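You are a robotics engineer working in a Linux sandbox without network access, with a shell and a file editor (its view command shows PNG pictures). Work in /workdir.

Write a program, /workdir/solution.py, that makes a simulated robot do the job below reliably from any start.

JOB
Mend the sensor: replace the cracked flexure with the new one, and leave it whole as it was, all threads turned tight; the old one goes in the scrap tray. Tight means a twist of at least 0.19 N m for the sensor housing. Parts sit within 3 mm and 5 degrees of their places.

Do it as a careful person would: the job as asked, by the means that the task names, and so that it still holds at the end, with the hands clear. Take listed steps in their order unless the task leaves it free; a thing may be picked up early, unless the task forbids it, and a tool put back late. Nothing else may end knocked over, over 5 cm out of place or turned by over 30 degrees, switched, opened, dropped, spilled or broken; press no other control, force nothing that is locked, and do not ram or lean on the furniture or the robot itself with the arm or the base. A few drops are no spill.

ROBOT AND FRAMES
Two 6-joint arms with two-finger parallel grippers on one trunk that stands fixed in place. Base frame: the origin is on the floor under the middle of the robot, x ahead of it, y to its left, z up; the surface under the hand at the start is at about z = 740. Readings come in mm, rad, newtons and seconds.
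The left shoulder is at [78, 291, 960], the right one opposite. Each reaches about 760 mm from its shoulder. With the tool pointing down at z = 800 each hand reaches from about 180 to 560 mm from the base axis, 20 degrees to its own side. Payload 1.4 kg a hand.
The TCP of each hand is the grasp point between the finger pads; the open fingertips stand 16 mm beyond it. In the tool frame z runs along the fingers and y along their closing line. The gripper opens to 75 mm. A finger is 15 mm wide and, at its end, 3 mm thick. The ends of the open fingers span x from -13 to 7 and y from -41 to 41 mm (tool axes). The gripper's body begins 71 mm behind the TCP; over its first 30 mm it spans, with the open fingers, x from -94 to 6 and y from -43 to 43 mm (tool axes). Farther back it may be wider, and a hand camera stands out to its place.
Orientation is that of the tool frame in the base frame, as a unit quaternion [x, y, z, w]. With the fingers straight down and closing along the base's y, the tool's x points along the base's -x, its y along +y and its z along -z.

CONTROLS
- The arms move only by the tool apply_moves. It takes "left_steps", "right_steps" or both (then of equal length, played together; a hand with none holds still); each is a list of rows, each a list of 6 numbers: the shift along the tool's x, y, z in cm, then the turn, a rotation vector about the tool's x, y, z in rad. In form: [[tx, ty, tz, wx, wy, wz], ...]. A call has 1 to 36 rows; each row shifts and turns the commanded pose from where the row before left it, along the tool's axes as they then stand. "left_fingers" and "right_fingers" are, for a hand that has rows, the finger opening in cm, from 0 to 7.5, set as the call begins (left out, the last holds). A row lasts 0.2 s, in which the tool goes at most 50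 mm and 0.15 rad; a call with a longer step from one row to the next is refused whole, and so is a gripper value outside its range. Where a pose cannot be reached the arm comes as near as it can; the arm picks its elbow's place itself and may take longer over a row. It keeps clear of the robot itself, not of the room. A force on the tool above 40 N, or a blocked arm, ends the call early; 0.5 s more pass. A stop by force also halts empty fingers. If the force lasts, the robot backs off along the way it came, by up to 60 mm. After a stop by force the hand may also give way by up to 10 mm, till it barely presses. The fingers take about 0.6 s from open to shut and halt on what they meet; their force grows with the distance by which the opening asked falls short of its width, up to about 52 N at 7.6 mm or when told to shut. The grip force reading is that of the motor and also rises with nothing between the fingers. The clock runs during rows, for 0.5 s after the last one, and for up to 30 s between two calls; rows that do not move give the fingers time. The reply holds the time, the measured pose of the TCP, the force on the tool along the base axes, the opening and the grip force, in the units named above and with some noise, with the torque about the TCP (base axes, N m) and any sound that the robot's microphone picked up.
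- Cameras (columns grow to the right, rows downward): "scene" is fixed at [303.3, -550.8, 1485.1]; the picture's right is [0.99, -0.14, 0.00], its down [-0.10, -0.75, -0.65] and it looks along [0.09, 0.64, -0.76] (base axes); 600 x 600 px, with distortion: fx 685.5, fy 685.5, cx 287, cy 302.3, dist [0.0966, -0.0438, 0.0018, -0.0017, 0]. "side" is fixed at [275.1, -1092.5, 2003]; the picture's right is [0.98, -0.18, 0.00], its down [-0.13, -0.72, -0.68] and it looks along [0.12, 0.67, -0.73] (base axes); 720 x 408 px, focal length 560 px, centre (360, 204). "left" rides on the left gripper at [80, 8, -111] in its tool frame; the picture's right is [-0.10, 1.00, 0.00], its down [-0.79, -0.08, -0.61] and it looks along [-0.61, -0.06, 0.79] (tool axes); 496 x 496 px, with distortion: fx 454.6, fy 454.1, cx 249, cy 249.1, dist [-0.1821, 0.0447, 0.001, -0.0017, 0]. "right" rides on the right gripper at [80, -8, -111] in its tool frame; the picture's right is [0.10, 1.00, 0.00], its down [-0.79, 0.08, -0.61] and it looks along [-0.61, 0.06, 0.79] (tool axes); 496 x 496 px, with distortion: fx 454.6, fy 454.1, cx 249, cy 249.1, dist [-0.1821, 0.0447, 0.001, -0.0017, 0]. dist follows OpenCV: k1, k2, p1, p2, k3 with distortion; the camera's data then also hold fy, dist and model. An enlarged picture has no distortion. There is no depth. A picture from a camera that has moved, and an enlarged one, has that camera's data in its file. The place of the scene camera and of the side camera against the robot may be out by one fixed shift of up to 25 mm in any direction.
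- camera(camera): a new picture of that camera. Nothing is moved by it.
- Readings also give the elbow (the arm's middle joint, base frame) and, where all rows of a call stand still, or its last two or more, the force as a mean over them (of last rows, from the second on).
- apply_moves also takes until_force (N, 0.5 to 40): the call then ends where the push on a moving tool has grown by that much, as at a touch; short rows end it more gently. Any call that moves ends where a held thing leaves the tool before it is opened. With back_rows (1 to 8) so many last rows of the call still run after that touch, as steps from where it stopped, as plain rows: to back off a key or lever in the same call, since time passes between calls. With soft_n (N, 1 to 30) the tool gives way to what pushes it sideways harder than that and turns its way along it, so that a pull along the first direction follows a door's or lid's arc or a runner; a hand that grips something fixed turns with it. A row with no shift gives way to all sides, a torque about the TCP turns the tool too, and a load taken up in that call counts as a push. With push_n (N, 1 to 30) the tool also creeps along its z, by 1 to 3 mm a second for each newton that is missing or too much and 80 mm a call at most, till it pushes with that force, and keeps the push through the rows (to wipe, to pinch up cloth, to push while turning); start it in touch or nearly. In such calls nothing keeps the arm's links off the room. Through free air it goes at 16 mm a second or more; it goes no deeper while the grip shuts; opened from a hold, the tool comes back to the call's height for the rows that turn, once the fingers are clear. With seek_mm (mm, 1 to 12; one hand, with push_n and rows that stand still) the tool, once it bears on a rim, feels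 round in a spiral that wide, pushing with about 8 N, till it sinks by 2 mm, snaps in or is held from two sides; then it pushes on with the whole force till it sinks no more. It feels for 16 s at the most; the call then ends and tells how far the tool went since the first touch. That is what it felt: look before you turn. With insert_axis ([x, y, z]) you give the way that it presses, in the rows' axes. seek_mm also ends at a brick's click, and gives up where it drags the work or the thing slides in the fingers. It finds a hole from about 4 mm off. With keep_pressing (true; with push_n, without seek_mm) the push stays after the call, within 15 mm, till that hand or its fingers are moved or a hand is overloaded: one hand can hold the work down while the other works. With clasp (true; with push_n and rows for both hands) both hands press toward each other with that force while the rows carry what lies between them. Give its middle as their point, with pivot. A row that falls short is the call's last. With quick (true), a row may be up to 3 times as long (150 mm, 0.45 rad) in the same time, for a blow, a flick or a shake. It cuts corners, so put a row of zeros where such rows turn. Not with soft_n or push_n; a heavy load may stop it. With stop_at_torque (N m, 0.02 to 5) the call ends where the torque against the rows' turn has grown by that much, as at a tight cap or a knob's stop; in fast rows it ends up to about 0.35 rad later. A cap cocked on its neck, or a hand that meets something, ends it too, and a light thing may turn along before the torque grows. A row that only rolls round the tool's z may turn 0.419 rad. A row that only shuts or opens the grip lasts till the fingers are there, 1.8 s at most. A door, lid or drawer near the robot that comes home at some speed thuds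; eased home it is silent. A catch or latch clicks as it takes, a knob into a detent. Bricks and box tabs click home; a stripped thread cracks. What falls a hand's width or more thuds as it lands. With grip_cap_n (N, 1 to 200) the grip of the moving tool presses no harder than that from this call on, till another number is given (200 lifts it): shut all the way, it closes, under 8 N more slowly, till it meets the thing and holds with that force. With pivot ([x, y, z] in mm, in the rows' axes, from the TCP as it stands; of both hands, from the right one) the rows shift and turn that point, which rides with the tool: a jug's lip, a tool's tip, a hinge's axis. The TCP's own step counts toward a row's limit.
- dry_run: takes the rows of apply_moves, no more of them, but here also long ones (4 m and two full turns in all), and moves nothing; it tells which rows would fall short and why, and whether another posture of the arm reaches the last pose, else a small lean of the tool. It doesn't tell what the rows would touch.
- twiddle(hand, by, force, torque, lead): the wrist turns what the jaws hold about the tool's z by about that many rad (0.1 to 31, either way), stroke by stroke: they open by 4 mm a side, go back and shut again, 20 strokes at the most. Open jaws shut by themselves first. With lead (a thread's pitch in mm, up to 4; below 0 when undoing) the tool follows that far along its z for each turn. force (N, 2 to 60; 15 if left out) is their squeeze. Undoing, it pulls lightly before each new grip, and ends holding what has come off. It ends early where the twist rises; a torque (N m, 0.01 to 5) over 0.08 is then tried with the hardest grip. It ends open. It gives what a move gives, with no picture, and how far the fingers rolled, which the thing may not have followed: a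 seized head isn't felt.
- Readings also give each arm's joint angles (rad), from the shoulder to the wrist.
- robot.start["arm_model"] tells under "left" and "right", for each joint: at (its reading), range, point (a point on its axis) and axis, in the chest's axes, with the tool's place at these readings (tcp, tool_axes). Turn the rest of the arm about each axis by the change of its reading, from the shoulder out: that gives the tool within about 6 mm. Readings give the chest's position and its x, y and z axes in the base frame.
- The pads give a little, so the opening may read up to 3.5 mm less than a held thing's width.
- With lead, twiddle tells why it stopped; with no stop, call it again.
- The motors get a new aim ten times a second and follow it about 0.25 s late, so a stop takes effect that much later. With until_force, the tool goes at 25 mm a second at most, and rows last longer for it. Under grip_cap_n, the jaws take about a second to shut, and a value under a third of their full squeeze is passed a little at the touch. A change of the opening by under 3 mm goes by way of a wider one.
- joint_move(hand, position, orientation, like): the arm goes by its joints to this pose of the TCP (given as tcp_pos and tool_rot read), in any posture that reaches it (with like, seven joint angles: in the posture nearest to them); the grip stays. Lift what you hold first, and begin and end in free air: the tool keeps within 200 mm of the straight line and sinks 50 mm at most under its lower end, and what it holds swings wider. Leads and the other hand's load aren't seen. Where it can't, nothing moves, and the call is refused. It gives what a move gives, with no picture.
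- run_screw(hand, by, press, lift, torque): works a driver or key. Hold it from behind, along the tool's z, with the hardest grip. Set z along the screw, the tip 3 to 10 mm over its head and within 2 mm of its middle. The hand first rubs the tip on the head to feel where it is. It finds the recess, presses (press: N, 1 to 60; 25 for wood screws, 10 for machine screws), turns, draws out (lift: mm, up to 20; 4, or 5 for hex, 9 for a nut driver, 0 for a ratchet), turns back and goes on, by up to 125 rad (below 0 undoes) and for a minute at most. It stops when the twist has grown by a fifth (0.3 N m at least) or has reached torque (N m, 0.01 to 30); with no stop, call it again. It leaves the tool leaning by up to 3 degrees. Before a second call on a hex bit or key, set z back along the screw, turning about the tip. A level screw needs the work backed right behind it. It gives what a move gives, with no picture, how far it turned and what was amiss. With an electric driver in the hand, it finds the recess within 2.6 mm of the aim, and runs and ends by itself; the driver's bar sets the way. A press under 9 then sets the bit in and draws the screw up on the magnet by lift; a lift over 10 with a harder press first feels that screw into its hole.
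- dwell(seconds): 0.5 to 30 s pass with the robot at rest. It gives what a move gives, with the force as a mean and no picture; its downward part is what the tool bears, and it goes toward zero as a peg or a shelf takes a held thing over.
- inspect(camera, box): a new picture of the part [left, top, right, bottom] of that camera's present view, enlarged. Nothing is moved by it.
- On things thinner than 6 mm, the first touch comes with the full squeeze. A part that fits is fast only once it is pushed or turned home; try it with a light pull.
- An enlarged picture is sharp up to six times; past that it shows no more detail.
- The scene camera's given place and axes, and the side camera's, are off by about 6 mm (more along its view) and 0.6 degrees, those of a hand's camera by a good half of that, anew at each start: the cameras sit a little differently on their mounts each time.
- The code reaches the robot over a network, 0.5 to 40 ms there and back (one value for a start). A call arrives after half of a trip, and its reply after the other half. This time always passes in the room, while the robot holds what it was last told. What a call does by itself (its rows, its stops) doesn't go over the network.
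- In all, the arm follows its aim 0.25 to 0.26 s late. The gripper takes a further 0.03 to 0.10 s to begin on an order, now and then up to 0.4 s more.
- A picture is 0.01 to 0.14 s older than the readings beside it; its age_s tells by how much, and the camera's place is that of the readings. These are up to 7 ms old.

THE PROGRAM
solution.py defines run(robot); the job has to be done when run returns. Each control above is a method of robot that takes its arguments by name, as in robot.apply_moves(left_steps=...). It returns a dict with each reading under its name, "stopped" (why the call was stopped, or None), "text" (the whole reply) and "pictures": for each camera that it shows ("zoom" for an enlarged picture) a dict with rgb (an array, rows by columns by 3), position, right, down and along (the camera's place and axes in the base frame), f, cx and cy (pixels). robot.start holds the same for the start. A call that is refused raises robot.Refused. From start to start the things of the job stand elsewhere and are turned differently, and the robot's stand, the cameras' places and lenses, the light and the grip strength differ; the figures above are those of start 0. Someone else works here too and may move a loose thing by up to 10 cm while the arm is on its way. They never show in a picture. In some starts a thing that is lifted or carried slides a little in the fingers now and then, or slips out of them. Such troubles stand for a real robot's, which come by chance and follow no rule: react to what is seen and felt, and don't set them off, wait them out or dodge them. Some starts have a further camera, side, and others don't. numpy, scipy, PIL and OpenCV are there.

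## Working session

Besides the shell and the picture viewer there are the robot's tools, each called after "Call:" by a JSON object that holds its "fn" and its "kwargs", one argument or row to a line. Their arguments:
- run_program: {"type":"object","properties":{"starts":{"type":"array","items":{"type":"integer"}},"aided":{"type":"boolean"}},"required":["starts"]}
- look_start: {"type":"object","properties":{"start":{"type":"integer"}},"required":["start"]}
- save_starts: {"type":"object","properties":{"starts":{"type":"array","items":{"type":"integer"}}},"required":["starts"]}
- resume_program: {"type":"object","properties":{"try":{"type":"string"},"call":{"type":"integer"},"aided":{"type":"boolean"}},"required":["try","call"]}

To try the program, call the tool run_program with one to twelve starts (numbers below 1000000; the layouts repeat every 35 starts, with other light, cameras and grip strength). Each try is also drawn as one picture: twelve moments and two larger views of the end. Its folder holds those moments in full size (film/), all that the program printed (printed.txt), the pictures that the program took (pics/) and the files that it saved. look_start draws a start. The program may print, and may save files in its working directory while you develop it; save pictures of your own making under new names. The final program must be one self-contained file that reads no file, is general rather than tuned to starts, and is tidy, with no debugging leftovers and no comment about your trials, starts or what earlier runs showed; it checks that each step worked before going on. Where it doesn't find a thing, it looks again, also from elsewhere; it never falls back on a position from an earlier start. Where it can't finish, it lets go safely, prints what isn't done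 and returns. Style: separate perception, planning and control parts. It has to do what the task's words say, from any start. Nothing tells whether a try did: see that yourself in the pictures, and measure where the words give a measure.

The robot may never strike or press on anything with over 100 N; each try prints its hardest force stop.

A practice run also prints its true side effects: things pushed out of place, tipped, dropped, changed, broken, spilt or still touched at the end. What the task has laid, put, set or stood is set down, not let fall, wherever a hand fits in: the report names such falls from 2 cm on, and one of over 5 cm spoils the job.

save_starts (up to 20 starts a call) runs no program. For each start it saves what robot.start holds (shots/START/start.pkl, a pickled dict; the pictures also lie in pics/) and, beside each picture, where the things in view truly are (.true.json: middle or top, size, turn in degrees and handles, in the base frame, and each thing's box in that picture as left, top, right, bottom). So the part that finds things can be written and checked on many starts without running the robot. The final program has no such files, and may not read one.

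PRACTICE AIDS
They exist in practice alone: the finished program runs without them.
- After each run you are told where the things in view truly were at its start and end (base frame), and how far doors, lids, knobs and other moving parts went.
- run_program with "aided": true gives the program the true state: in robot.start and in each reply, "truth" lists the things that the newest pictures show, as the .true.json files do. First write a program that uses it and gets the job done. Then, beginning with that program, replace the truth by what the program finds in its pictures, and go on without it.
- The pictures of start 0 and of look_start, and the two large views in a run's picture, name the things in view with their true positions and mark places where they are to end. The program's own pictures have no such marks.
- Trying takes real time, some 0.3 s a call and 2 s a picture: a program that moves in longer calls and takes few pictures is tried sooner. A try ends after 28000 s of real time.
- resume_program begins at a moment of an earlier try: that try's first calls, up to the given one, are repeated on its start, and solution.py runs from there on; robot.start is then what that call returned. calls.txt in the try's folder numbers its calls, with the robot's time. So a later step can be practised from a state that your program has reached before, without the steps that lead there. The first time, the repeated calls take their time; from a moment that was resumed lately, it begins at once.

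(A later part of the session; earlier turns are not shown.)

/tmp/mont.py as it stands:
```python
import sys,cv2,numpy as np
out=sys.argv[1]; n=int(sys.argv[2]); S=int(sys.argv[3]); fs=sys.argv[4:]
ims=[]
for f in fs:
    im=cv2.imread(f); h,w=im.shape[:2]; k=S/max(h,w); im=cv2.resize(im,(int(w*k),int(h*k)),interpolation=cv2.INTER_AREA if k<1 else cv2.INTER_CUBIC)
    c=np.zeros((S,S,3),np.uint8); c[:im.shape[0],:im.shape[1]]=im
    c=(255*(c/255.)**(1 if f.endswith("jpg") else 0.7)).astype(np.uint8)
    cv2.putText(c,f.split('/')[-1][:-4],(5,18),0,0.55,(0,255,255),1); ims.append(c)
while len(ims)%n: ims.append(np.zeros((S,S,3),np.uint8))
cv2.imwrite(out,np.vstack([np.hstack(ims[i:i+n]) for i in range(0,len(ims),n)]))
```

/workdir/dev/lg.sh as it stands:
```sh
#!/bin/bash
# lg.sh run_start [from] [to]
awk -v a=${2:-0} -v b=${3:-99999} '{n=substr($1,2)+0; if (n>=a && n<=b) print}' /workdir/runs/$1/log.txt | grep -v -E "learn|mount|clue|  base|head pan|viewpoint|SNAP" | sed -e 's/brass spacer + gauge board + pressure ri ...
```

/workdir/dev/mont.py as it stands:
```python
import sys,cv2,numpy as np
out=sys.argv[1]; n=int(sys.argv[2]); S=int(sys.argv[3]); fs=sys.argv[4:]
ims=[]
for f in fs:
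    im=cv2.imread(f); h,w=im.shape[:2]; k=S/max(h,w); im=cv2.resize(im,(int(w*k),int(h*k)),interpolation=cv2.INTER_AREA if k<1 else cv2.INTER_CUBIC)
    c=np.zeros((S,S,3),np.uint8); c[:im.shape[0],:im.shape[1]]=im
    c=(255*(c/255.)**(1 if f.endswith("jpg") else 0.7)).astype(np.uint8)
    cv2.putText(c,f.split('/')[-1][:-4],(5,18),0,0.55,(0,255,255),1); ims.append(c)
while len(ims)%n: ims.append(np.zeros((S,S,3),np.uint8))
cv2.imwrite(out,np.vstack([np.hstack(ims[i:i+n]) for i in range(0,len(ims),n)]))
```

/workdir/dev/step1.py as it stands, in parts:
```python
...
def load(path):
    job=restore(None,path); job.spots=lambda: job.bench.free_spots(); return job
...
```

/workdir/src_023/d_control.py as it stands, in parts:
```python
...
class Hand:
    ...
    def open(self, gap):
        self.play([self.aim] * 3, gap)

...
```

Call:
{"fn": "run_program", "kwargs": {
  "starts": [35,36,38,39,40,41,44,47,50,52,53,51],
  "aided": true
}}

```text
start 35: the program ran to its end; ended at 2361 s after 1223 calls; force stops 2, the hardest at 40 N; side effects: none; picture: runs/025_start35/film.png
truly, at the start (base frame, mm): new flexure middle [312.0, -195.0, 746.0], turned 34.0 degrees; stylus middle [375.0, 40.0, 821.0], turned -90.0 degrees; sensor housing middle [375.0, 40.0, 793.0], turned -90.0 degrees; scrap tray top [381.0, 227.0, 744.0], turned -113.0 degrees; green spares board middle [335.0, -125.0, 758.0], turned -90.0 degrees; scrap tray middle [381.0, 227.0, 752.0], turned -113.0 degrees; pattern projector middle [210.0, -275.0, 771.0], turned -90.0 degrees; diffuser ring middle [292.0, -282.0, 751.0], turned -90.0 degrees; ring light middle [380.0, -282.0, 752.0], turned -90.0 degrees; marker ball middle [200.0, -340.0, 761.0], turned -90.0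 degrees; grey projector board middle [340.0, -320.0, 748.0], turned -90.0 degrees; camera middle [465.0, -282.0, 766.0], turned -90.0 degrees; knurled nut middle [255.0, -365.0, 754.0], turned -90.0 degrees; spacer middle [310.0, -365.0, 761.0], turned -90.0 degrees; lens cap middle [385.0, -362.0, 752.0], turned -90.0 degrees; long lens middle [465.0, -360.0, 774.0], turned -90.0 degrees
truly, at the end (base frame, mm): new flexure middle [312.0, -195.0, 746.0], turned 34.0 degrees; brass spacer middle [375.0, 40.0, 789.0], turned -90.0 degrees; gauge board middle [375.0, 40.0, 800.0], turned -90.0 degrees; pressure ring middle [375.0, 40.0, 811.0], turned -90.0 degrees; stylus middle [379.0, -125.0, 791.0], turned -110.0 degrees; sensor housing middle [261.0, 465.0, 767.0], turned 104.0 degrees; cracked flexure middle [375.0, 40.0, 778.0], turned -90.0 degrees; scrap tray top [381.0, 227.0, 744.0], turned -113.0 degrees; spacer middle [310.0, -365.0, 761.0], turned -90.0 degrees; diffuser ring middle [292.0, -282.0, 751.0], turned -90.0 degrees; pattern projector middle [210.0, -275.0, 771.0], turned -90.0 degrees; knurled nut middle [255.0, -365.0, 754.0], turned -90.0 degrees; ring light middle [380.0, -282.0, 752.0], turned -90.0 degrees; marker ball middle [200.0, -340.0, 761.0], turned -90.0 degrees; lens cap middle [385.0, -362.0, 752.0], turned -90.0 degrees; grey projector board middle [340.0, -320.0, 748.0], turned -90.0 degrees
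Trying again: injected drop.
Trying again: the left hand was stopped: stopped in row 14 (left hand): the arm was blocked (forearm on something outside); the commanded pose is now the measured one.
Trying again: the left hand was stopped: stopped in row 13 (left hand): the arm was blocked (hand on something outside); the commanded pose is now the measured one.
Trying again: the left hand was stopped: stopped in row 14 (left hand): the arm was blocked (hand on something outside); the commanded pose is now the measured one.
Trying again: the left hand was stopped: stopped in row 14 (left hand): the arm was blocked (forearm on something outside); the commanded pose is now the measured one.
Trying again: the left hand was stopped: stopped in row 14 (left hand): the arm was blocked; the commanded pose is now the measured one.
Trying again: the left hand was stopped: stopped in row 13 (left hand): the force on the tool passed its limit at 40 N (the readings are from after the stop); the commanded pose is now the measured one.
Trying again: not found: housing.
Trying again: the left hand was stopped: stopped in row 17 (left hand): the force on the tool passed its limit at 40 N (the readings are from after the stop); the commanded pose is now the measured one.
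Trying again: not found: housing.
Trying again: the left hand was stopped: stopped in row 14 (left hand): the arm was blocked (forearm on something outside); the commanded pose is now the measured one.
Trying again: the left hand was stopped: stopped in row 14 (left hand): the arm was blocked (forearm on something outside); the commanded pose is now the measured one.
Trying again: the left hand was stopped: it fell short.
Trying again: the left hand was stopped: it fell short.
Trying again: not found: housing.
Given up: not found: housing. Not done: the cracked flexure is still in the sensor.

start 36: the program ran to its end; ended at 1143 s after 690 calls; force stops 0; side effects: none; picture: runs/025_start36/film.png
truly, at the start (base frame, mm): new flexure middle [222.0, -186.0, 752.0], turned -80.0 degrees; stylus middle [375.0, -10.0, 821.0], turned -90.0 degrees; sensor housing middle [375.0, -10.0, 793.0], turned -90.0 degrees; scrap tray top [429.0, 149.0, 744.0], turned -119.0 degrees; green spares board middle [289.0, -198.0, 758.0], turned -89.0 degrees; pattern projector middle [210.0, -325.0, 771.0], turned -90.0 degrees; diffuser ring middle [292.0, -332.0, 751.0], turned -90.0 degrees; scrap tray middle [429.0, 149.0, 752.0], turned -119.0 degrees; ring light middle [380.0, -332.0, 752.0], turned -90.0 degrees; camera middle [465.0, -332.0, 766.0], turned -90.0 degrees; grey projector board middle [340.0, -370.0, 748.0], turned -90.0 degrees; marker ball middle [200.0, -390.0, 761.0], turned -90.0 degrees; spacer middle [310.0, -415.0, 761.0], turned -90.0 degrees; knurled nut middle [255.0, -415.0, 754.0], turned -90.0 degrees; lens cap middle [385.0, -412.0, 752.0], turned -90.0 degrees; long lens middle [465.0, -410.0, 774.0], turned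 -90.0 degrees
truly, at the end (base frame, mm): new flexure middle [376.0, -10.0, 778.0], turned 90.0 degrees; stylus middle [375.0, -10.0, 821.0], turned 176.0 degrees; sensor housing middle [375.0, -10.0, 793.0], turned -51.0 degrees; cracked flexure middle [433.0, 147.0, 750.0], turned -129.0 degrees; scrap tray top [429.0, 149.0, 744.0], turned -119.0 degrees; ring light middle [380.0, -332.0, 752.0], turned -90.0 degrees; diffuser ring middle [292.0, -332.0, 751.0], turned -90.0 degrees; spacer middle [310.0, -415.0, 761.0], turned -90.0 degrees; camera middle [465.0, -332.0, 766.0], turned -90.0 degrees; long lens middle [465.0, -410.0, 774.0], turned -90.0 degrees; grey projector board middle [340.0, -370.0, 748.0], turned -90.0 degrees; pattern projector middle [210.0, -325.0, 771.0], turned -90.0 degrees; lens cap middle [385.0, -412.0, 752.0], turned -90.0 degrees; knurled nut middle [255.0, -415.0, 754.0], turned -90.0 degrees; green spares board middle [289.0, -198.0, 758.0], turned -90.0 degrees; marker ball middle [200.0, -390.0, 761.0], turned -90.0 degrees
Trying again: injected drop.
Trying again: the brass spacer is not where it was.
Trying again: the left hand was stopped: it fell short.
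Trying again: the left hand was stopped: it fell short.
Trying again: injected drop.
Trying again: the left hand was stopped: it fell short.
Trying again: the stylus is not seen where it was put.
The sensor is mended and the cracked flexure lies in the scrap tray.

start 38: the program ran to its end; ended at 713 s after 323 calls; force stops 0; side effects: none; picture: runs/025_start38/film.png
truly, at the start (base frame, mm): new flexure middle [254.0, 36.0, 746.0], turned 126.0 degrees; stylus middle [375.0, 40.0, 821.0], turned -90.0 degrees; sensor housing middle [375.0, 40.0, 793.0], turned -90.0 degrees; scrap tray top [434.0, 246.0, 744.0], turned -82.0 degrees; green spares board middle [335.0, -125.0, 758.0], turned -90.0 degrees; scrap tray middle [434.0, 246.0, 752.0], turned -82.0 degrees; pattern projector middle [210.0, -275.0, 771.0], turned -90.0 degrees; diffuser ring middle [292.0, -282.0, 751.0], turned -90.0 degrees; ring light middle [380.0, -282.0, 752.0], turned -90.0 degrees; marker ball middle [200.0, -340.0, 761.0], turned -90.0 degrees; grey projector board middle [340.0, -320.0, 748.0], turned -90.0 degrees; camera middle [465.0, -282.0, 766.0], turned -90.0 degrees
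truly, at the end (base frame, mm): new flexure middle [254.0, 36.0, 746.0], turned 126.0 degrees; brass spacer middle [341.0, 128.0, 764.0], turned -101.0 degrees; gauge board middle [347.0, 113.0, 764.0], turned -106.0 degrees; pressure ring middle [360.0, 177.0, 745.0], turned -137.0 degrees; stylus middle [381.0, -126.0, 791.0], turned -110.0 degrees; sensor housing middle [308.0, 161.0, 769.0], turned 28.0 degrees; cracked flexure middle [375.0, 40.0, 778.0], turned -90.0 degrees; scrap tray top [434.0, 246.0, 744.0], turned -82.0 degrees; ring light middle [380.0, -282.0, 752.0], turned -90.0 degrees; diffuser ring middle [292.0, -282.0, 751.0], turned -90.0 degrees; grey projector board middle [340.0, -320.0, 748.0], turned -90.0 degrees; pattern projector middle [210.0, -275.0, 771.0], turned -90.0 degrees; marker ball middle [200.0, -340.0, 761.0], turned -90.0 degrees; scrap tray middle [434.0, 246.0, 752.0], turned -82.0 degrees; green spares board middle [335.0, -125.0, 758.0], turned -90.0 degrees
Trying again: injected drop.
Trying again: the fingers met something on the way to the gauge board.
Trying again: the fingers met something on the way to the gauge board.
Trying again: the fingers met something on the way to the gauge board.
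Trying again: the fingers met something on the way to the gauge board.
Trying again: the fingers met something on the way to the gauge board.
Trying again: the fingers met something on the way to the gauge board.
Trying again: the fingers met something on the way to the gauge board.
Trying again: the fingers met something on the way to the gauge board.
Trying again: the fingers met something on the way to the gauge board.
Trying again: the fingers met something on the way to the gauge board.
Trying again: the fingers met something on the way to the gauge board.
Trying again: the fingers met something on the way to the gauge board.
Trying again: the fingers met something on the way to the gauge board.
Trying again: the fingers met something on the way to the gauge board.
Given up: the fingers met something on the way to the gauge board. Not done: the cracked flexure is still in the sensor.

start 39: the program ran to its end; ended at 748 s after 443 calls; force stops 0; side effects: none; picture: runs/025_start39/film.png
truly, at the start (base frame, mm): new flexure middle [284.0, 106.0, 746.0], turned -111.0 degrees; stylus middle [425.0, 140.0, 821.0], turned -90.0 degrees; sensor housing middle [425.0, 140.0, 793.0], turned -90.0 degrees; scrap tray top [418.0, 351.0, 744.0], turned -96.0 degrees; spacer middle [360.0, -265.0, 761.0], turned -90.0 degrees; lens cap middle [435.0, -262.0, 752.0], turned -90.0 degrees; grey projector board middle [390.0, -220.0, 748.0], turned -90.0 degrees; long lens middle [515.0, -260.0, 774.0], turned -90.0 degrees; knurled nut middle [305.0, -265.0, 754.0], turned -90.0 degrees; ring light middle [430.0, -182.0, 752.0], turned -90.0 degrees; diffuser ring middle [342.0, -182.0, 751.0], turned -90.0 degrees; marker ball middle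 [250.0, -240.0, 761.0], turned -90.0 degrees; camera middle [515.0, -182.0, 766.0], turned -90.0 degrees; camera head base middle [375.0, -470.0, 772.0], turned -90.0 degrees; pattern projector middle [260.0, -175.0, 771.0], turned -90.0 degrees; face plate middle [520.0, -470.0, 760.0], turned -90.0 degrees
truly, at the end (base frame, mm): new flexure middle [425.0, 140.0, 778.0], turned -90.0 degrees; stylus middle [425.0, 140.0, 821.0], turned -57.0 degrees; sensor housing middle [425.0, 140.0, 793.0], turned 36.0 degrees; cracked flexure middle [419.0, 352.0, 750.0], turned -66.0 degrees; scrap tray top [418.0, 351.0, 744.0], turned -96.0 degrees; spacer middle [360.0, -265.0, 761.0], turned -90.0 degrees; knurled nut middle [305.0, -265.0, 754.0], turned -90.0 degrees; marker ball middle [250.0, -240.0, 761.0], turned -90.0 degrees; lens cap middle [435.0, -262.0, 752.0], turned -90.0 degrees; pattern projector middle [260.0, -175.0, 771.0], turned -90.0 degrees; diffuser ring middle [342.0, -182.0, 751.0], turned -90.0 degrees; scrap tray middle [418.0, 351.0, 752.0], turned -96.0 degrees; grey projector board middle [390.0, -220.0, 748.0], turned -90.0 degrees; long lens middle [515.0, -260.0, 774.0], turned -90.0 degrees; ring light middle [430.0, -182.0, 752.0], turned -90.0 degrees; camera head base middle [375.0, -470.0, 772.0], turned -90.0 degrees
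Trying again: injected drop.
Trying again: injected drop.
The sensor is mended and the cracked flexure lies in the scrap tray.

start 40: the program ran to its end; ended at 783 s after 454 calls; force stops 0; side effects: none; picture: runs/025_start40/film.png
truly, at the start (base frame, mm): new flexure middle [322.0, 188.0, 746.0], turned 129.0 degrees; stylus middle [375.0, 40.0, 821.0], turned -90.0 degrees; sensor housing middle [375.0, 40.0, 793.0], turned -90.0 degrees; scrap tray top [441.0, 195.0, 744.0], turned -82.0 degrees; green spares board middle [335.0, -125.0, 758.0], turned -90.0 degrees; scrap tray middle [441.0, 195.0, 752.0], turned -82.0 degrees; pattern projector middle [210.0, -275.0, 771.0], turned -90.0 degrees; diffuser ring middle [292.0, -282.0, 751.0], turned -90.0 degrees; ring light middle [380.0, -282.0, 752.0], turned -90.0 degrees; marker ball middle [200.0, -340.0, 761.0], turned -90.0 degrees; grey projector board middle [340.0, -320.0, 748.0], turned -90.0 degrees; camera middle [465.0, -282.0, 766.0], turned -90.0 degrees; spacer middle [310.0, -365.0, 761.0], turned -90.0 degrees; knurled nut middle [255.0, -365.0, 754.0], turned -90.0 degrees; force sensor leaflet middle [653.0, 146.0, 873.0], turned -97.0 degrees
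truly, at the end (base frame, mm): new flexure middle [376.0, 40.0, 778.0], turned 90.0 degrees; stylus middle [376.0, 40.0, 821.0], turned -145.0 degrees; sensor housing middle [375.0, 40.0, 793.0], turned 43.0 degrees; cracked flexure middle [439.0, 195.0, 750.0], turned -72.0 degrees; scrap tray top [441.0, 195.0, 744.0], turned -82.0 degrees; spacer middle [310.0, -365.0, 761.0], turned -90.0 degrees; long lens middle [465.0, -360.0, 774.0], turned -90.0 degrees; ring light middle [380.0, -282.0, 752.0], turned -90.0 degrees; diffuser ring middle [292.0, -282.0, 751.0], turned -90.0 degrees; lens cap middle [385.0, -362.0, 752.0], turned -90.0 degrees; grey projector board middle [340.0, -320.0, 748.0], turned -90.0 degrees; knurled nut middle [255.0, -365.0, 754.0], turned -90.0 degrees; pattern projector middle [210.0, -275.0, 771.0], turned -90.0 degrees; camera middle [465.0, -282.0, 766.0], turned -90.0 degrees; marker ball middle [200.0, -340.0, 761.0], turned -90.0 degrees; scrap tray middle [441.0, 195.0, 752.0], turned -82.0 degrees
Trying again: injected drop.
Trying again: injected drop.
Trying again: the stylus does not sit right.
The sensor is mended and the cracked flexure lies in the scrap tray.

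start 41: the program ran to its end; ended at 844 s after 482 calls; force stops 0; side effects: none; picture: runs/025_start41/film.png
truly, at the start (base frame, mm): new flexure middle [283.0, -84.0, 746.0], turned 104.0 degrees; stylus middle [425.0, -10.0, 821.0], turned -90.0 degrees; sensor housing middle [425.0, -10.0, 793.0], turned -90.0 degrees; scrap tray top [486.0, 167.0, 744.0], turned -114.0 degrees; green spares board middle [385.0, -175.0, 758.0], turned -90.0 degrees; pattern projector middle [260.0, -325.0, 771.0], turned -90.0 degrees; scrap tray middle [486.0, 167.0, 752.0], turned -114.0 degrees; diffuser ring middle [342.0, -332.0, 751.0], turned -90.0 degrees; marker ball middle [250.0, -390.0, 761.0], turned -90.0 degrees; ring light middle [430.0, -332.0, 752.0], turned -90.0 degrees; grey projector board middle [390.0, -370.0, 748.0], turned -90.0 degrees; knurled nut middle [305.0, -415.0, 754.0], turned -90.0 degrees; spacer middle [360.0, -415.0, 761.0], turned -90.0 degrees; camera middle [515.0, -332.0, 766.0], turned -90.0 degrees; lens cap middle [435.0, -412.0, 752.0], turned -90.0 degrees
truly, at the end (base frame, mm): new flexure middle [425.0, -10.0, 778.0], turned 90.0 degrees; stylus middle [425.0, -9.0, 821.0], turned -92.0 degrees; sensor housing middle [425.0, -10.0, 793.0], turned -78.0 degrees; cracked flexure middle [488.0, 166.0, 750.0], turned -94.0 degrees; scrap tray top [486.0, 167.0, 744.0], turned -114.0 degrees; pattern projector middle [260.0, -325.0, 771.0], turned -90.0 degrees; diffuser ring middle [342.0, -332.0, 751.0], turned -90.0 degrees; marker ball middle [250.0, -390.0, 761.0], turned -90.0 degrees; spacer middle [360.0, -415.0, 761.0], turned -90.0 degrees; ring light middle [430.0, -332.0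, 752.0], turned -90.0 degrees; knurled nut middle [305.0, -415.0, 754.0], turned -90.0 degrees; grey projector board middle [390.0, -370.0, 748.0], turned -90.0 degrees; lens cap middle [435.0, -412.0, 752.0], turned -90.0 degrees; green spares board middle [385.0, -175.0, 758.0], turned -90.0 degrees; camera middle [515.0, -332.0, 766.0], turned -90.0 degrees; long lens middle [515.0, -410.0, 774.0], turned -90.0 degrees
Trying again: injected drop.
Trying again: there is no room for the gauge board.
Trying again: there is no room for the gauge board.
Trying again: there is no room for the gauge board.
Trying again: the housing is not where it was.
Trying again: injected drop.
The sensor is mended and the cracked flexure lies in the scrap tray.

start 44: the program ran to its end; ended at 559 s after 398 calls; force stops 0; side effects: none; picture: runs/025_start44/film.png
truly, at the start (base frame, mm): new flexure middle [462.0, 20.0, 746.0], turned 109.0 degrees; stylus middle [375.0, 90.0, 821.0], turned -90.0 degrees; sensor housing middle [375.0, 90.0, 793.0], turned -90.0 degrees; scrap tray top [376.0, 309.0, 744.0], turned -83.0 degrees; long lens middle [465.0, -310.0, 774.0], turned -90.0 degrees; lens cap middle [385.0, -312.0, 752.0], turned -90.0 degrees; ring light middle [380.0, -232.0, 752.0], turned -90.0 degrees; spacer middle [310.0, -315.0, 761.0], turned -90.0 degrees; grey projector board middle [340.0, -270.0, 748.0], turned -90.0 degrees; camera middle [465.0, -232.0, 766.0], turned -90.0 degrees; diffuser ring middle [292.0, -232.0, 751.0], turned -90.0 degrees; knurled nut middle [255.0, -315.0, 754.0], turned -90.0 degrees; face plate middle [470.0, -520.0, 760.0], turned -90.0 degrees; camera head base middle [325.0, -520.0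, 772.0], turned -90.0 degrees; face plate rest middle [470.0, -520.0, 748.0], turned -90.0 degrees; green spares board middle [335.0, -75.0, 758.0], turned -90.0 degrees
truly, at the end (base frame, mm): new flexure middle [462.0, 20.0, 746.0], turned 109.0 degrees; brass spacer middle [271.0, 192.0, 745.0], turned -51.0 degrees; gauge board middle [271.0, 191.0, 756.0], turned -51.0 degrees; pressure ring middle [271.0, 192.0, 767.0], turned -51.0 degrees; stylus middle [450.0, -20.0, 749.0], turned 33.0 degrees; sensor housing middle [251.0, 91.0, 769.0], turned 10.0 degrees; cracked flexure middle [380.0, 309.0, 750.0], turned -63.0 degrees; scrap tray top [376.0, 309.0, 744.0], turned -83.0 degrees; spacer middle [310.0, -315.0, 761.0], turned -90.0 degrees; knurled nut middle [255.0, -315.0, 754.0], turned -90.0 degrees; lens cap middle [385.0, -312.0, 752.0], turned -90.0 degrees; long lens middle [465.0, -310.0, 774.0], turned -90.0 degrees; diffuser ring middle [292.0, -232.0, 751.0], turned -90.0 degrees; scrap tray middle [376.0, 309.0, 752.0], turned -83.0 degrees; grey projector board middle [340.0, -270.0, 748.0], turned -90.0 degrees; pattern projector middle [210.0, -225.0, 771.0], turned -90.0 degrees
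Trying again: injected drop.
Trying again: no hand can take the new flexure.
Trying again: no hand can take the new flexure.
Trying again: no hand can take the new flexure.
Trying again: no hand can take the new flexure.
Trying again: no hand can take the new flexure.
Trying again: no hand can take the new flexure.
Trying again: no hand can take the new flexure.
Trying again: no hand can take the new flexure.
Trying again: no hand can take the new flexure.
Trying again: no hand can take the new flexure.
Trying again: no hand can take the new flexure.
Trying again: no hand can take the new flexure.
Trying again: no hand can take the new flexure.
Trying again: no hand can take the new flexure.
Given up: no hand can take the new flexure. Not done: the new flexure is not fitted; the brass spacer is not fitted; the gauge board is not fitted; the pressure ring is not fitted; the housing is not fitted; the stylus is not fitted; the housing is not tight.

start 47: the program ran to its end; ended at 995 s after 574 calls; force stops 0; side effects: none; picture: runs/025_start47/film.png
truly, at the start (base frame, mm): new flexure middle [385.0, -99.0, 746.0], turned 54.0 degrees; stylus middle [475.0, -10.0, 821.0], turned -90.0 degrees; sensor housing middle [475.0, -10.0, 793.0], turned -90.0 degrees; scrap tray top [481.0, 206.0, 744.0], turned -100.0 degrees; green spares board middle [435.0, -175.0, 758.0], turned -90.0 degrees; pattern projector middle [310.0, -325.0, 771.0], turned -90.0 degrees; scrap tray middle [481.0, 206.0, 752.0], turned -100.0 degrees; diffuser ring middle [392.0, -332.0, 751.0], turned -90.0 degrees; ring light middle [480.0, -332.0, 752.0], turned -90.0 degrees; grey projector board middle [440.0, -370.0, 748.0], turned -90.0 degrees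; spacer middle [410.0, -415.0, 761.0], turned -90.0 degrees
truly, at the end (base frame, mm): new flexure middle [475.0, -10.0, 778.0], turned 90.0 degrees; brass spacer middle [475.0, -10.0, 789.0], turned -90.0 degrees; stylus middle [472.0, -126.0, 754.0], turned -18.0 degrees; sensor housing middle [475.0, -10.0, 793.0], turned -177.0 degrees; cracked flexure middle [484.0, 207.0, 750.0], turned -100.0 degrees; scrap tray top [481.0, 206.0, 744.0], turned -100.0 degrees; pattern projector middle [310.0, -325.0, 771.0], turned -90.0 degrees; diffuser ring middle [392.0, -332.0, 751.0], turned -90.0 degrees; spacer middle [410.0, -415.0, 761.0], turned -90.0 degrees; grey projector board middle [440.0, -370.0, 748.0], turned -90.0 degrees; ring light middle [480.0, -332.0, 752.0], turned -90.0 degrees; scrap tray middle [481.0, 206.0, 752.0], turned -100.0 degrees; green spares board middle [435.0, -177.0, 758.0], turned -91.0 degrees; lens cap middle [485.0, -412.0, 752.0], turned -90.0 degrees; camera middle [565.0, -332.0, 766.0], turned -90.0 degrees; long lens middle [565.0, -410.0, 774.0], turned -90.0 degrees
Trying again: injected drop.
Trying again: the brass spacer is not where it was.
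Trying again: injected drop.
Trying again: the stylus is not where it was.
Trying again: the stylus is not where it was.
Trying again: the stylus is not where it was.
Trying again: the stylus is not where it was.
Trying again: the stylus is not where it was.
Trying again: the stylus is not where it was.
Trying again: the stylus is not where it was.
Trying again: the stylus is not where it was.
Trying again: the stylus is not where it was.
Trying again: the stylus is not where it was.
Trying again: the stylus is not where it was.
Trying again: the stylus is not where it was.
Given up: the stylus is not where it was. Not done: the stylus is not fitted.

start 50: the program ran to its end; ended at 762 s after 399 calls; force stops 0; side effects: none; picture: runs/025_start50/film.png
truly, at the start (base frame, mm): new flexure middle [222.0, -146.0, 752.0], turned 166.0 degrees; stylus middle [375.0, -10.0, 821.0], turned -90.0 degrees; sensor housing middle [375.0, -10.0, 793.0], turned -90.0 degrees; scrap tray top [392.0, 191.0, 744.0], turned -116.0 degrees; green spares board middle [252.0, -181.0, 758.0], turned -76.0 degrees; scrap tray middle [392.0, 191.0, 752.0], turned -116.0 degrees; pattern projector middle [210.0, -325.0, 771.0], turned -90.0 degrees; diffuser ring middle [292.0, -332.0, 751.0], turned -90.0 degrees; ring light middle [380.0, -332.0, 752.0], turned -90.0 degrees; grey projector board middle [340.0, -370.0, 748.0], turned -90.0 degrees; camera middle [465.0, -332.0, 766.0], turned -90.0 degrees; marker ball middle [200.0, -390.0, 761.0], turned -90.0 degrees; spacer middle [310.0, -415.0, 761.0], turned -90.0 degrees; knurled nut middle [255.0, -415.0, 754.0], turned -90.0 degrees; lens cap middle [385.0, -412.0, 752.0], turned -90.0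 degrees; long lens middle [465.0, -410.0, 774.0], turned -90.0 degrees
truly, at the end (base frame, mm): new flexure middle [375.0, -10.0, 778.0], turned 89.0 degrees; brass spacer middle [375.0, -10.0, 789.0], turned -90.0 degrees; gauge board middle [375.0, -10.0, 800.0], turned -90.0 degrees; pressure ring middle [375.0, -10.0, 811.0], turned -90.0 degrees; stylus middle [313.0, -137.0, 755.0], turned -28.0 degrees; sensor housing middle [194.0, 163.0, 769.0], turned 45.0 degrees; cracked flexure middle [395.0, 190.0, 750.0], turned -86.0 degrees; scrap tray top [392.0, 191.0, 744.0], turned -116.0 degrees; diffuser ring middle [292.0, -332.0, 751.0], turned -90.0 degrees; ring light middle [380.0, -332.0, 752.0], turned -90.0 degrees; pattern projector middle [210.0, -325.0, 771.0], turned -90.0 degrees; spacer middle [310.0, -415.0, 761.0], turned -90.0 degrees; grey projector board middle [340.0, -370.0, 748.0], turned -90.0 degrees; camera middle [465.0, -332.0, 766.0], turned -90.0 degrees; long lens middle [465.0, -410.0, 774.0], turned -90.0 degrees; lens cap middle [385.0, -412.0, 752.0], turned -90.0 degrees
Trying again: injected drop.
Trying again: not found: stylus.
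Trying again: injected drop.
Trying again: the right hand has no way to where it should go.
Trying again: the right hand has no way to where it should go.
Trying again: the right hand has no way to where it should go.
Trying again: the right hand has no way to where it should go.
Trying again: the right hand has no way to where it should go.
Trying again: the right hand has no way to where it should go.
Trying again: the right hand has no way to where it should go.
Trying again: the right hand has no way to where it should go.
Trying again: the right hand has no way to where it should go.
Trying again: the right hand has no way to where it should go.
Trying again: the right hand has no way to where it should go.
Trying again: the right hand has no way to where it should go.
Given up: the right hand has no way to where it should go. Not done: the housing is not fitted; the stylus is not fitted; the housing is not tight.

start 52: the program ran to its end; ended at 3327 s after 1432 calls; force stops 0; side effects: none; picture: runs/025_start52/film.png
truly, at the start (base frame, mm): new flexure middle [433.0, -156.0, 751.0], turned -18.0 degrees; stylus middle [475.0, -10.0, 821.0], turned -90.0 degrees; sensor housing middle [475.0, -10.0, 793.0], turned -90.0 degrees; scrap tray top [516.0, 206.0, 744.0], turned -95.0 degrees; green spares board middle [406.0, -209.0, 758.0], turned -90.0 degrees; pattern projector middle [310.0, -325.0, 771.0], turned -90.0 degrees; diffuser ring middle [392.0, -332.0, 751.0], turned -90.0 degrees; marker ball middle [300.0, -390.0, 761.0], turned -90.0 degrees; scrap tray middle [516.0, 206.0, 752.0], turned -95.0 degrees; ring light middle [480.0, -332.0, 752.0], turned -90.0 degrees; knurled nut middle [355.0, -415.0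, 754.0], turned -90.0 degrees; grey projector board middle [440.0, -370.0, 748.0], turned -90.0 degrees; spacer middle [410.0, -415.0, 761.0], turned -90.0 degrees; camera middle [565.0, -332.0, 766.0], turned -90.0 degrees; lens cap middle [485.0, -412.0, 752.0], turned -90.0 degrees; long lens middle [565.0, -410.0, 774.0], turned -90.0 degrees
truly, at the end (base frame, mm): new flexure middle [475.0, -10.0, 778.0], turned -90.0 degrees; gauge board middle [475.0, -9.0, 800.0], turned -91.0 degrees; stylus middle [496.0, -164.0, 749.0], turned 61.0 degrees; sensor housing middle [475.0, -10.0, 793.0], turned 137.0 degrees; cracked flexure middle [517.0, 204.0, 750.0], turned -65.0 degrees; scrap tray top [516.0, 206.0, 744.0], turned -95.0 degrees; pattern projector middle [310.0, -325.0, 771.0], turned -90.0 degrees; marker ball middle [300.0, -390.0, 761.0], turned -90.0 degrees; diffuser ring middle [392.0, -332.0, 751.0], turned -90.0 degrees; knurled nut middle [355.0, -415.0, 754.0], turned -90.0 degrees; spacer middle [410.0, -415.0, 761.0], turned -90.0 degrees; green spares board middle [406.0, -209.0, 758.0], turned -90.0 degrees; grey projector board middle [440.0, -370.0, 748.0], turned -90.0 degrees; ring light middle [480.0, -332.0, 752.0], turned -90.0 degrees; lens cap middle [485.0, -412.0, 752.0], turned -90.0 degrees; camera middle [565.0, -332.0, 766.0], turned -90.0 degrees
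Trying again: injected drop.
Trying again: injected drop.
Trying again: the housing lies otherwise than was thought.
Trying again: the stylus is not where it was.
Trying again: not found: stylus.
Trying again: not found: stylus.
Trying again: not found: stylus.
Trying again: not found: stylus.
Trying again: not found: stylus.
Trying again: not found: stylus.
Trying again: not found: stylus.
Trying again: not found: stylus.
Trying again: not found: stylus.
Trying again: not found: stylus.
Trying again: not found: stylus.
Given up: not found: stylus. Not done: the stylus is not fitted.

start 53: the program ran to its end; ended at 1053 s after 584 calls; force stops 0; side effects: none; picture: runs/025_start53/film.png
truly, at the start (base frame, mm): new flexure middle [243.0, -64.0, 746.0], turned -78.0 degrees; stylus middle [375.0, -10.0, 821.0], turned -90.0 degrees; sensor housing middle [375.0, -10.0, 793.0], turned -90.0 degrees; scrap tray top [416.0, 175.0, 744.0], turned -99.0 degrees; green spares board middle [335.0, -175.0, 758.0], turned -90.0 degrees; scrap tray middle [416.0, 175.0, 752.0], turned -99.0 degrees; pattern projector middle [210.0, -325.0, 771.0], turned -90.0 degrees; diffuser ring middle [292.0, -332.0, 751.0], turned -90.0 degrees; ring light middle [380.0, -332.0, 752.0], turned -90.0 degrees; camera middle [465.0, -332.0, 766.0], turned -90.0 degrees; grey projector board middle [340.0, -370.0, 748.0], turned -90.0 degrees; spacer middle [310.0, -415.0, 761.0], turned -90.0 degrees; lens cap middle [385.0, -412.0, 752.0], turned -90.0 degrees; force sensor leaflet middle [638.0, 70.0, 873.0], turned -92.0 degrees
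truly, at the end (base frame, mm): new flexure middle [375.0, -9.0, 778.0], turned -90.0 degrees; stylus middle [375.0, -10.0, 822.0], turned -1.0 degrees; sensor housing middle [375.0, -10.0, 793.0], turned -111.0 degrees; cracked flexure middle [408.0, 175.0, 750.0], turned -8.0 degrees; scrap tray top [405.0, 177.0, 744.0], turned -99.0 degrees; ring light middle [380.0, -332.0, 752.0], turned -90.0 degrees; diffuser ring middle [292.0, -332.0, 751.0], turned -90.0 degrees; spacer middle [310.0, -415.0, 761.0], turned -90.0 degrees; pattern projector middle [210.0, -325.0, 771.0], turned -90.0 degrees; camera middle [465.0, -332.0, 766.0], turned -90.0 degrees; grey projector board middle [340.0, -370.0, 748.0], turned -90.0 degrees; lens cap middle [385.0, -412.0, 752.0], turned -90.0 degrees; knurled nut middle [255.0, -415.0, 754.0], turned -90.0 degrees; green spares board middle [335.0, -175.0, 758.0], turned -90.0 degrees; scrap tray middle [405.0, 177.0, 752.0], turned -99.0 degrees
Trying again: injected drop.
Trying again: the gauge board lies otherwise than was thought.
Trying again: the pressure ring lies otherwise than was thought.
Trying again: injected drop.
Trying again: the stylus lies otherwise than was thought.
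Trying again: the left hand was stopped: stopped in row 5 (left hand): the held thing left the tool; the commanded pose is now the measured one.
Trying again: the stylus does not go down into its place.
Trying again: the stylus does not go down into its place.
The sensor is mended and the cracked flexure lies in the scrap tray.

start 51: the program ran to its end; ended at 1118 s after 600 calls; force stops 1, the hardest at 40 N; side effects: none; picture: runs/025_start51/film.png
truly, at the start (base frame, mm): new flexure middle [254.0, -233.0, 752.0], turned -147.0 degrees; stylus middle [425.0, -10.0, 821.0], turned -90.0 degrees; sensor housing middle [425.0, -10.0, 793.0], turned -90.0 degrees; scrap tray top [484.0, 169.0, 744.0], turned -92.0 degrees; green spares board middle [304.0, -181.0, 758.0], turned -83.0 degrees; pattern projector middle [260.0, -325.0, 771.0], turned -90.0 degrees; diffuser ring middle [342.0, -332.0, 751.0], turned -90.0 degrees; ring light middle [430.0, -332.0, 752.0], turned -90.0 degrees; scrap tray middle [484.0, 169.0, 752.0], turned -92.0 degrees; marker ball middle [250.0, -390.0, 761.0], turned -90.0 degrees; grey projector board middle [390.0, -370.0, 748.0], turned -90.0 degrees; knurled nut middle [305.0, -415.0, 754.0], turned -90.0 degrees; spacer middle [360.0, -415.0, 761.0], turned -90.0 degrees; camera middle [515.0, -332.0, 766.0], turned -90.0 degrees; lens cap middle [435.0, -412.0, 752.0], turned -90.0 degrees; long lens middle [515.0, -410.0, 774.0], turned -90.0 degrees
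truly, at the end (base frame, mm): new flexure middle [425.0, -10.0, 778.0], turned -90.0 degrees; stylus middle [426.0, -10.0, 821.0], turned -89.0 degrees; sensor housing middle [425.0, -10.0, 793.0], turned 49.0 degrees; cracked flexure middle [485.0, 170.0, 750.0], turned -53.0 degrees; scrap tray top [483.0, 170.0, 744.0], turned -92.0 degrees; pattern projector middle [260.0, -325.0, 771.0], turned -90.0 degrees; diffuser ring middle [342.0, -332.0, 751.0], turned -90.0 degrees; marker ball middle [250.0, -390.0, 761.0], turned -90.0 degrees; spacer middle [360.0, -415.0, 761.0], turned -90.0 degrees; knurled nut middle [305.0, -415.0, 754.0], turned -90.0 degrees; ring light middle [430.0, -332.0, 752.0], turned -90.0 degrees; grey projector board middle [390.0, -370.0, 748.0], turned -90.0 degrees; green spares board middle [304.0, -181.0, 758.0], turned -83.0 degrees; lens cap middle [435.0, -412.0, 752.0], turned -90.0 degrees; camera middle [515.0, -332.0, 766.0], turned -90.0 degrees; long lens middle [515.0, -410.0, 774.0], turned -90.0 degrees
Trying again: injected drop.
Trying again: injected drop.
Trying again: the left hand was stopped: stopped in row 19 (left hand): the force on the tool passed its limit at 40 N (the readings are from after the stop); the commanded pose is now the measured one.
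Trying again: not found: housing.
The sensor is mended and the cracked flexure lies in the scrap tray.
```

```bash
cd /workdir; W=200 dev/lg.sh 025_start35 | grep -E "STEP|TROUBLE|INJ" | sed -n 4,12p; grep SNAP runs/025_start35/log.txt | head -2 | grep -o "'sensor housing', [^)]*"; grep -E "blocked|limit at" runs/025_start35/trace.txt | cut -c1-130 | head; echo; grep -E "blocked|limit at" runs/025_start51/trace.txt | cut -c1-160; grep SNAP runs/025_start51/log.txt | grep -o "'sensor housing', [^)]*"; grep -E "viewpoint" runs/025_start51/log.txt | sed -n 12,30p | cut -c1-120
```

```text
[49] === STEP ['OLD', 'S', 'G', 'C', 'housing'] [('NEW', ([ 321.9, -211.6, 742.5])), ('stylus', ([ 386. , -138.1, 749.9]))] [None, None]
[104] === STEP ['OLD', 'S', 'G', 'C'] [('NEW', ([ 321.9, -211.6, 742.5])), ('stylus', ([ 386. , -138.1, 749.9]))] ['housing', None]
[105] INJECT housing [306.58 27.78 882.85]
[108] !!! TROUBLE injected drop
[113] === STEP ['OLD', 'S', 'G', 'C'] [('NEW', ([ 321.9, -211.6, 742.5])), ('stylus', ([ 386. , -138.1, 749.9])), ('housing', None)] [None, None]
[225] !!! TROUBLE the left hand was stopped: stopped in row 14 (left hand): the arm was blocked (forearm on something outside); the commanded pose is now the measured one
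[225] === STEP ['OLD', 'S', 'G', 'C'] [('NEW', ([ 321.9, -211.6, 742.5])), ('stylus', ([ 386. , -138.1, 749.9])), ('housing', None)] [None, None]
[321] !!! TROUBLE the left hand was stopped: stopped in row 13 (left hand): the arm was blocked (hand on something outside); the commanded pose is now the measured one
[321] === STEP ['OLD', 'S', 'G', 'C'] [('NEW', ([ 321.9, -211.6, 742.5])), ('stylus', ([ 386. , -138.1, 749.9])), ('housing', None)] [None, None]
'sensor housing', [261.0, 465.0, 767.0], 90
'sensor housing', [261.0, 465.0, 767.0], 90
[225 440s] l n=15 fingers=7.5 p=[236.1 425.8 897.9] lag=[ 16.7 -28.7  44.8  -1.3  -5.3   0.3] yaw=-8 F=[-2.8, -5.9, -0.9] T=[-0.04
[321 637s] l n=14 fingers=7.5 p=[223.1 421.1 909.3] lag=[ 12.  -37.1  55.9  -2.8  -5.2   4.5] yaw=-21 F=[-0.7, -2.3, -1.2] T=[-0.0
[417 822s] l n=15 fingers=7.5 p=[233.1 425.8 904.9] lag=[ 13.1 -26.6  51.7  -1.1  -7.3   0.4] yaw=-8 F=[0.5, -1.3, -0.8] T=[-0.02,
[513 1011s] l n=15 fingers=7.5 p=[235.4 426.1 902.2] lag=[ 15.7 -28.2  49.6  -1.5  -6.7   0.2] yaw=-8 F=[4.2, -4.3, 2.0] T=[-0.06,
[609 1199s] l n=15 fingers=7.5 p=[231.6 425.3 904.8] lag=[ 11.8 -29.4  51.9  -0.8  -6.3   1.1] yaw=-7 F=[2.9, 1.7, 1.0] T=[-0.03, 
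[645 1269s] l n=16 fingers=7.5 p=[238.2 388.2 955.9] lag=[ 22.3 -64.9 104.3   2.6 -11.4 -13. ] yaw=30 F=[0.0, -1.1, 0.3] T=[-0.05,
[783 1536s] l n=18 fingers=7.5 p=[257.4 395.8 925.4] lag=[ 12.3 -11.7  48.2   3.7  -0.2  -9.7] yaw=76 F=[2.5, 1.5, 1.7] T=[-0.01, 
[970 1893s] l n=15 fingers=7.5 p=[225.9 426.  890.3] lag=[  9.4 -25.3  39.1  -1.1  -4.3   0.6] yaw=-8 F=[-0.9, -4.4, -0.6] T=[-0.0
[1063 2059s] l n=15 fingers=7.5 p=[227.9 425.7 889.1] lag=[ 10.4 -25.1  38.4  -1.7  -3.2   0.4] yaw=-8 F=[-0.9, -3.8, 1.6] T=[-0.1

[346 638s] l n=19 fingers=7.5 p=[625.7 237.5 856.4] lag=[-3.   6.3 23.7 -0.  -0.7  1.3] yaw=-5 F=[9.0, -0.6, -0.1] T=[-0.03, -0.01, 0.01] gap=74.6 stopped in ro
'sensor housing', [425.0, -10.0, 793.0], 0
'sensor housing', [425.0, -10.0, 793.0], 0
'sensor housing', [198.0, 22.0, 769.0], 90
'sensor housing', [198.0, 22.0, 769.0], 90
[57 100s 182] viewpoint right [289.55 -18.95 740.  ] 0.15 [226.51 -99.25 917.84]
[60 108s 199] viewpoint right [ 329.55 -208.95  740.  ] 0.30 [ 259.72 -234.58  931.09]
[63 119s 209] viewpoint right [329.55 171.05 740.  ] 0.26 [280.54  81.48 917.83]
[66 123s 221] viewpoint right [ 489.55 -188.95  740.  ] 0.15 [ 391.2  -216.37  917.83]
[69 134s 231] viewpoint right [489.55 151.05 740.  ] 0.60 [403.02  57.37 900.58]
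[72 138s 244] viewpoint right [529.55 -18.95 740.  ] 0.28 [442.95 -73.04 917.83]
[75 148s 258] viewpoint right [ 230.   -248.95  740.  ] 1.22 [ 204.28 -318.75  931.09]
[78 158s 268] viewpoint right [230.   211.05 740.  ] 0.66 [229.8  108.95 917.83]
[81 162s 273] viewpoint right [ 380.77 -103.03  740.  ] 0.25 [ 372.36 -168.71  869.79]
[84 166s 283] viewpoint right [289.55 -18.95 740.  ] 0.25 [303.23 -83.74 869.79]
[87 174s 297] viewpoint right [ 329.55 -208.95  740.  ] 0.25 [ 306.7  -271.1   869.79]
[90 182s 307] viewpoint right [329.55 171.05 740.  ] 0.73 [360.62  92.07 858.44]
[93 187s 320] viewpoint right [ 489.55 -188.95  740.  ] 0.25 [ 462.24 -249.28  869.79]
[96 196s 337] viewpoint right [489.55 151.05 740.  ] 1.28 [472.8   50.82 844.42]
[99 206s 360] viewpoint right [529.55 -18.95 740.  ] 0.70 [ 517.95 -103.03  858.44]
[102 217s 378] viewpoint right [ 230.   -248.95  740.  ] 0.70 [ 225.88 -294.85  878.23]
[105 227s 388] viewpoint right [230.   211.05 740.  ] 1.19 [252.92 129.33 858.44]
[108 232s 395] viewpoint right [720.65 -26.91 743.94] 100.25 [710.77 -49.43 817.68]
[108 232s 395] viewpoint right [ 380.77 -103.03  740.  ] 0.25 [318.71 -79.92 869.79]
```

```bash
cd /workdir; ls runs/025_start35/film; python dev/mont.py /tmp/m.png 2 800 runs/025_start35/film/0[12]*.png; python - <<'EOF'
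import json,glob
for k in (0,4,7,13):
    f=glob.glob(f'/workdir/shots/{k}/pics/*scene*.true.json') or glob.glob(f'/workdir/shots/{k}/**/*.true.json',recursive=True)
    if f:
        d=json.load(open(f[0])); d=d if isinstance(d,list) else d.get('things',d)
        print(k,[(t['name'],t.get('centre') or t.get('top'),t.get('size')) for t in d if any(w in t['name'] for w in ('wall','leaflet','table','bench','housing'))])
EOF
```

```text
00_0s.png
01_73s.png
02_140s.png
03_229s.png
04_456s.png
05_634s.png
06_783s.png
07_1075s.png
08_1475s.png
09_1819s.png
10_2124s.png
11_2361s.png
0 [('sensor housing', [375.0, 40.0, 793.0], [58.0, 58.0, 58.0])]
4 [('sensor housing', [425.0, 140.0, 793.0], [58.0, 58.0, 58.0])]
7 [('sensor housing', [375.0, 90.0, 793.0], [58.0, 58.0, 58.0])]
13 [('sensor housing', [425.0, 140.0, 793.0], [58.0, 58.0, 58.0])]
```

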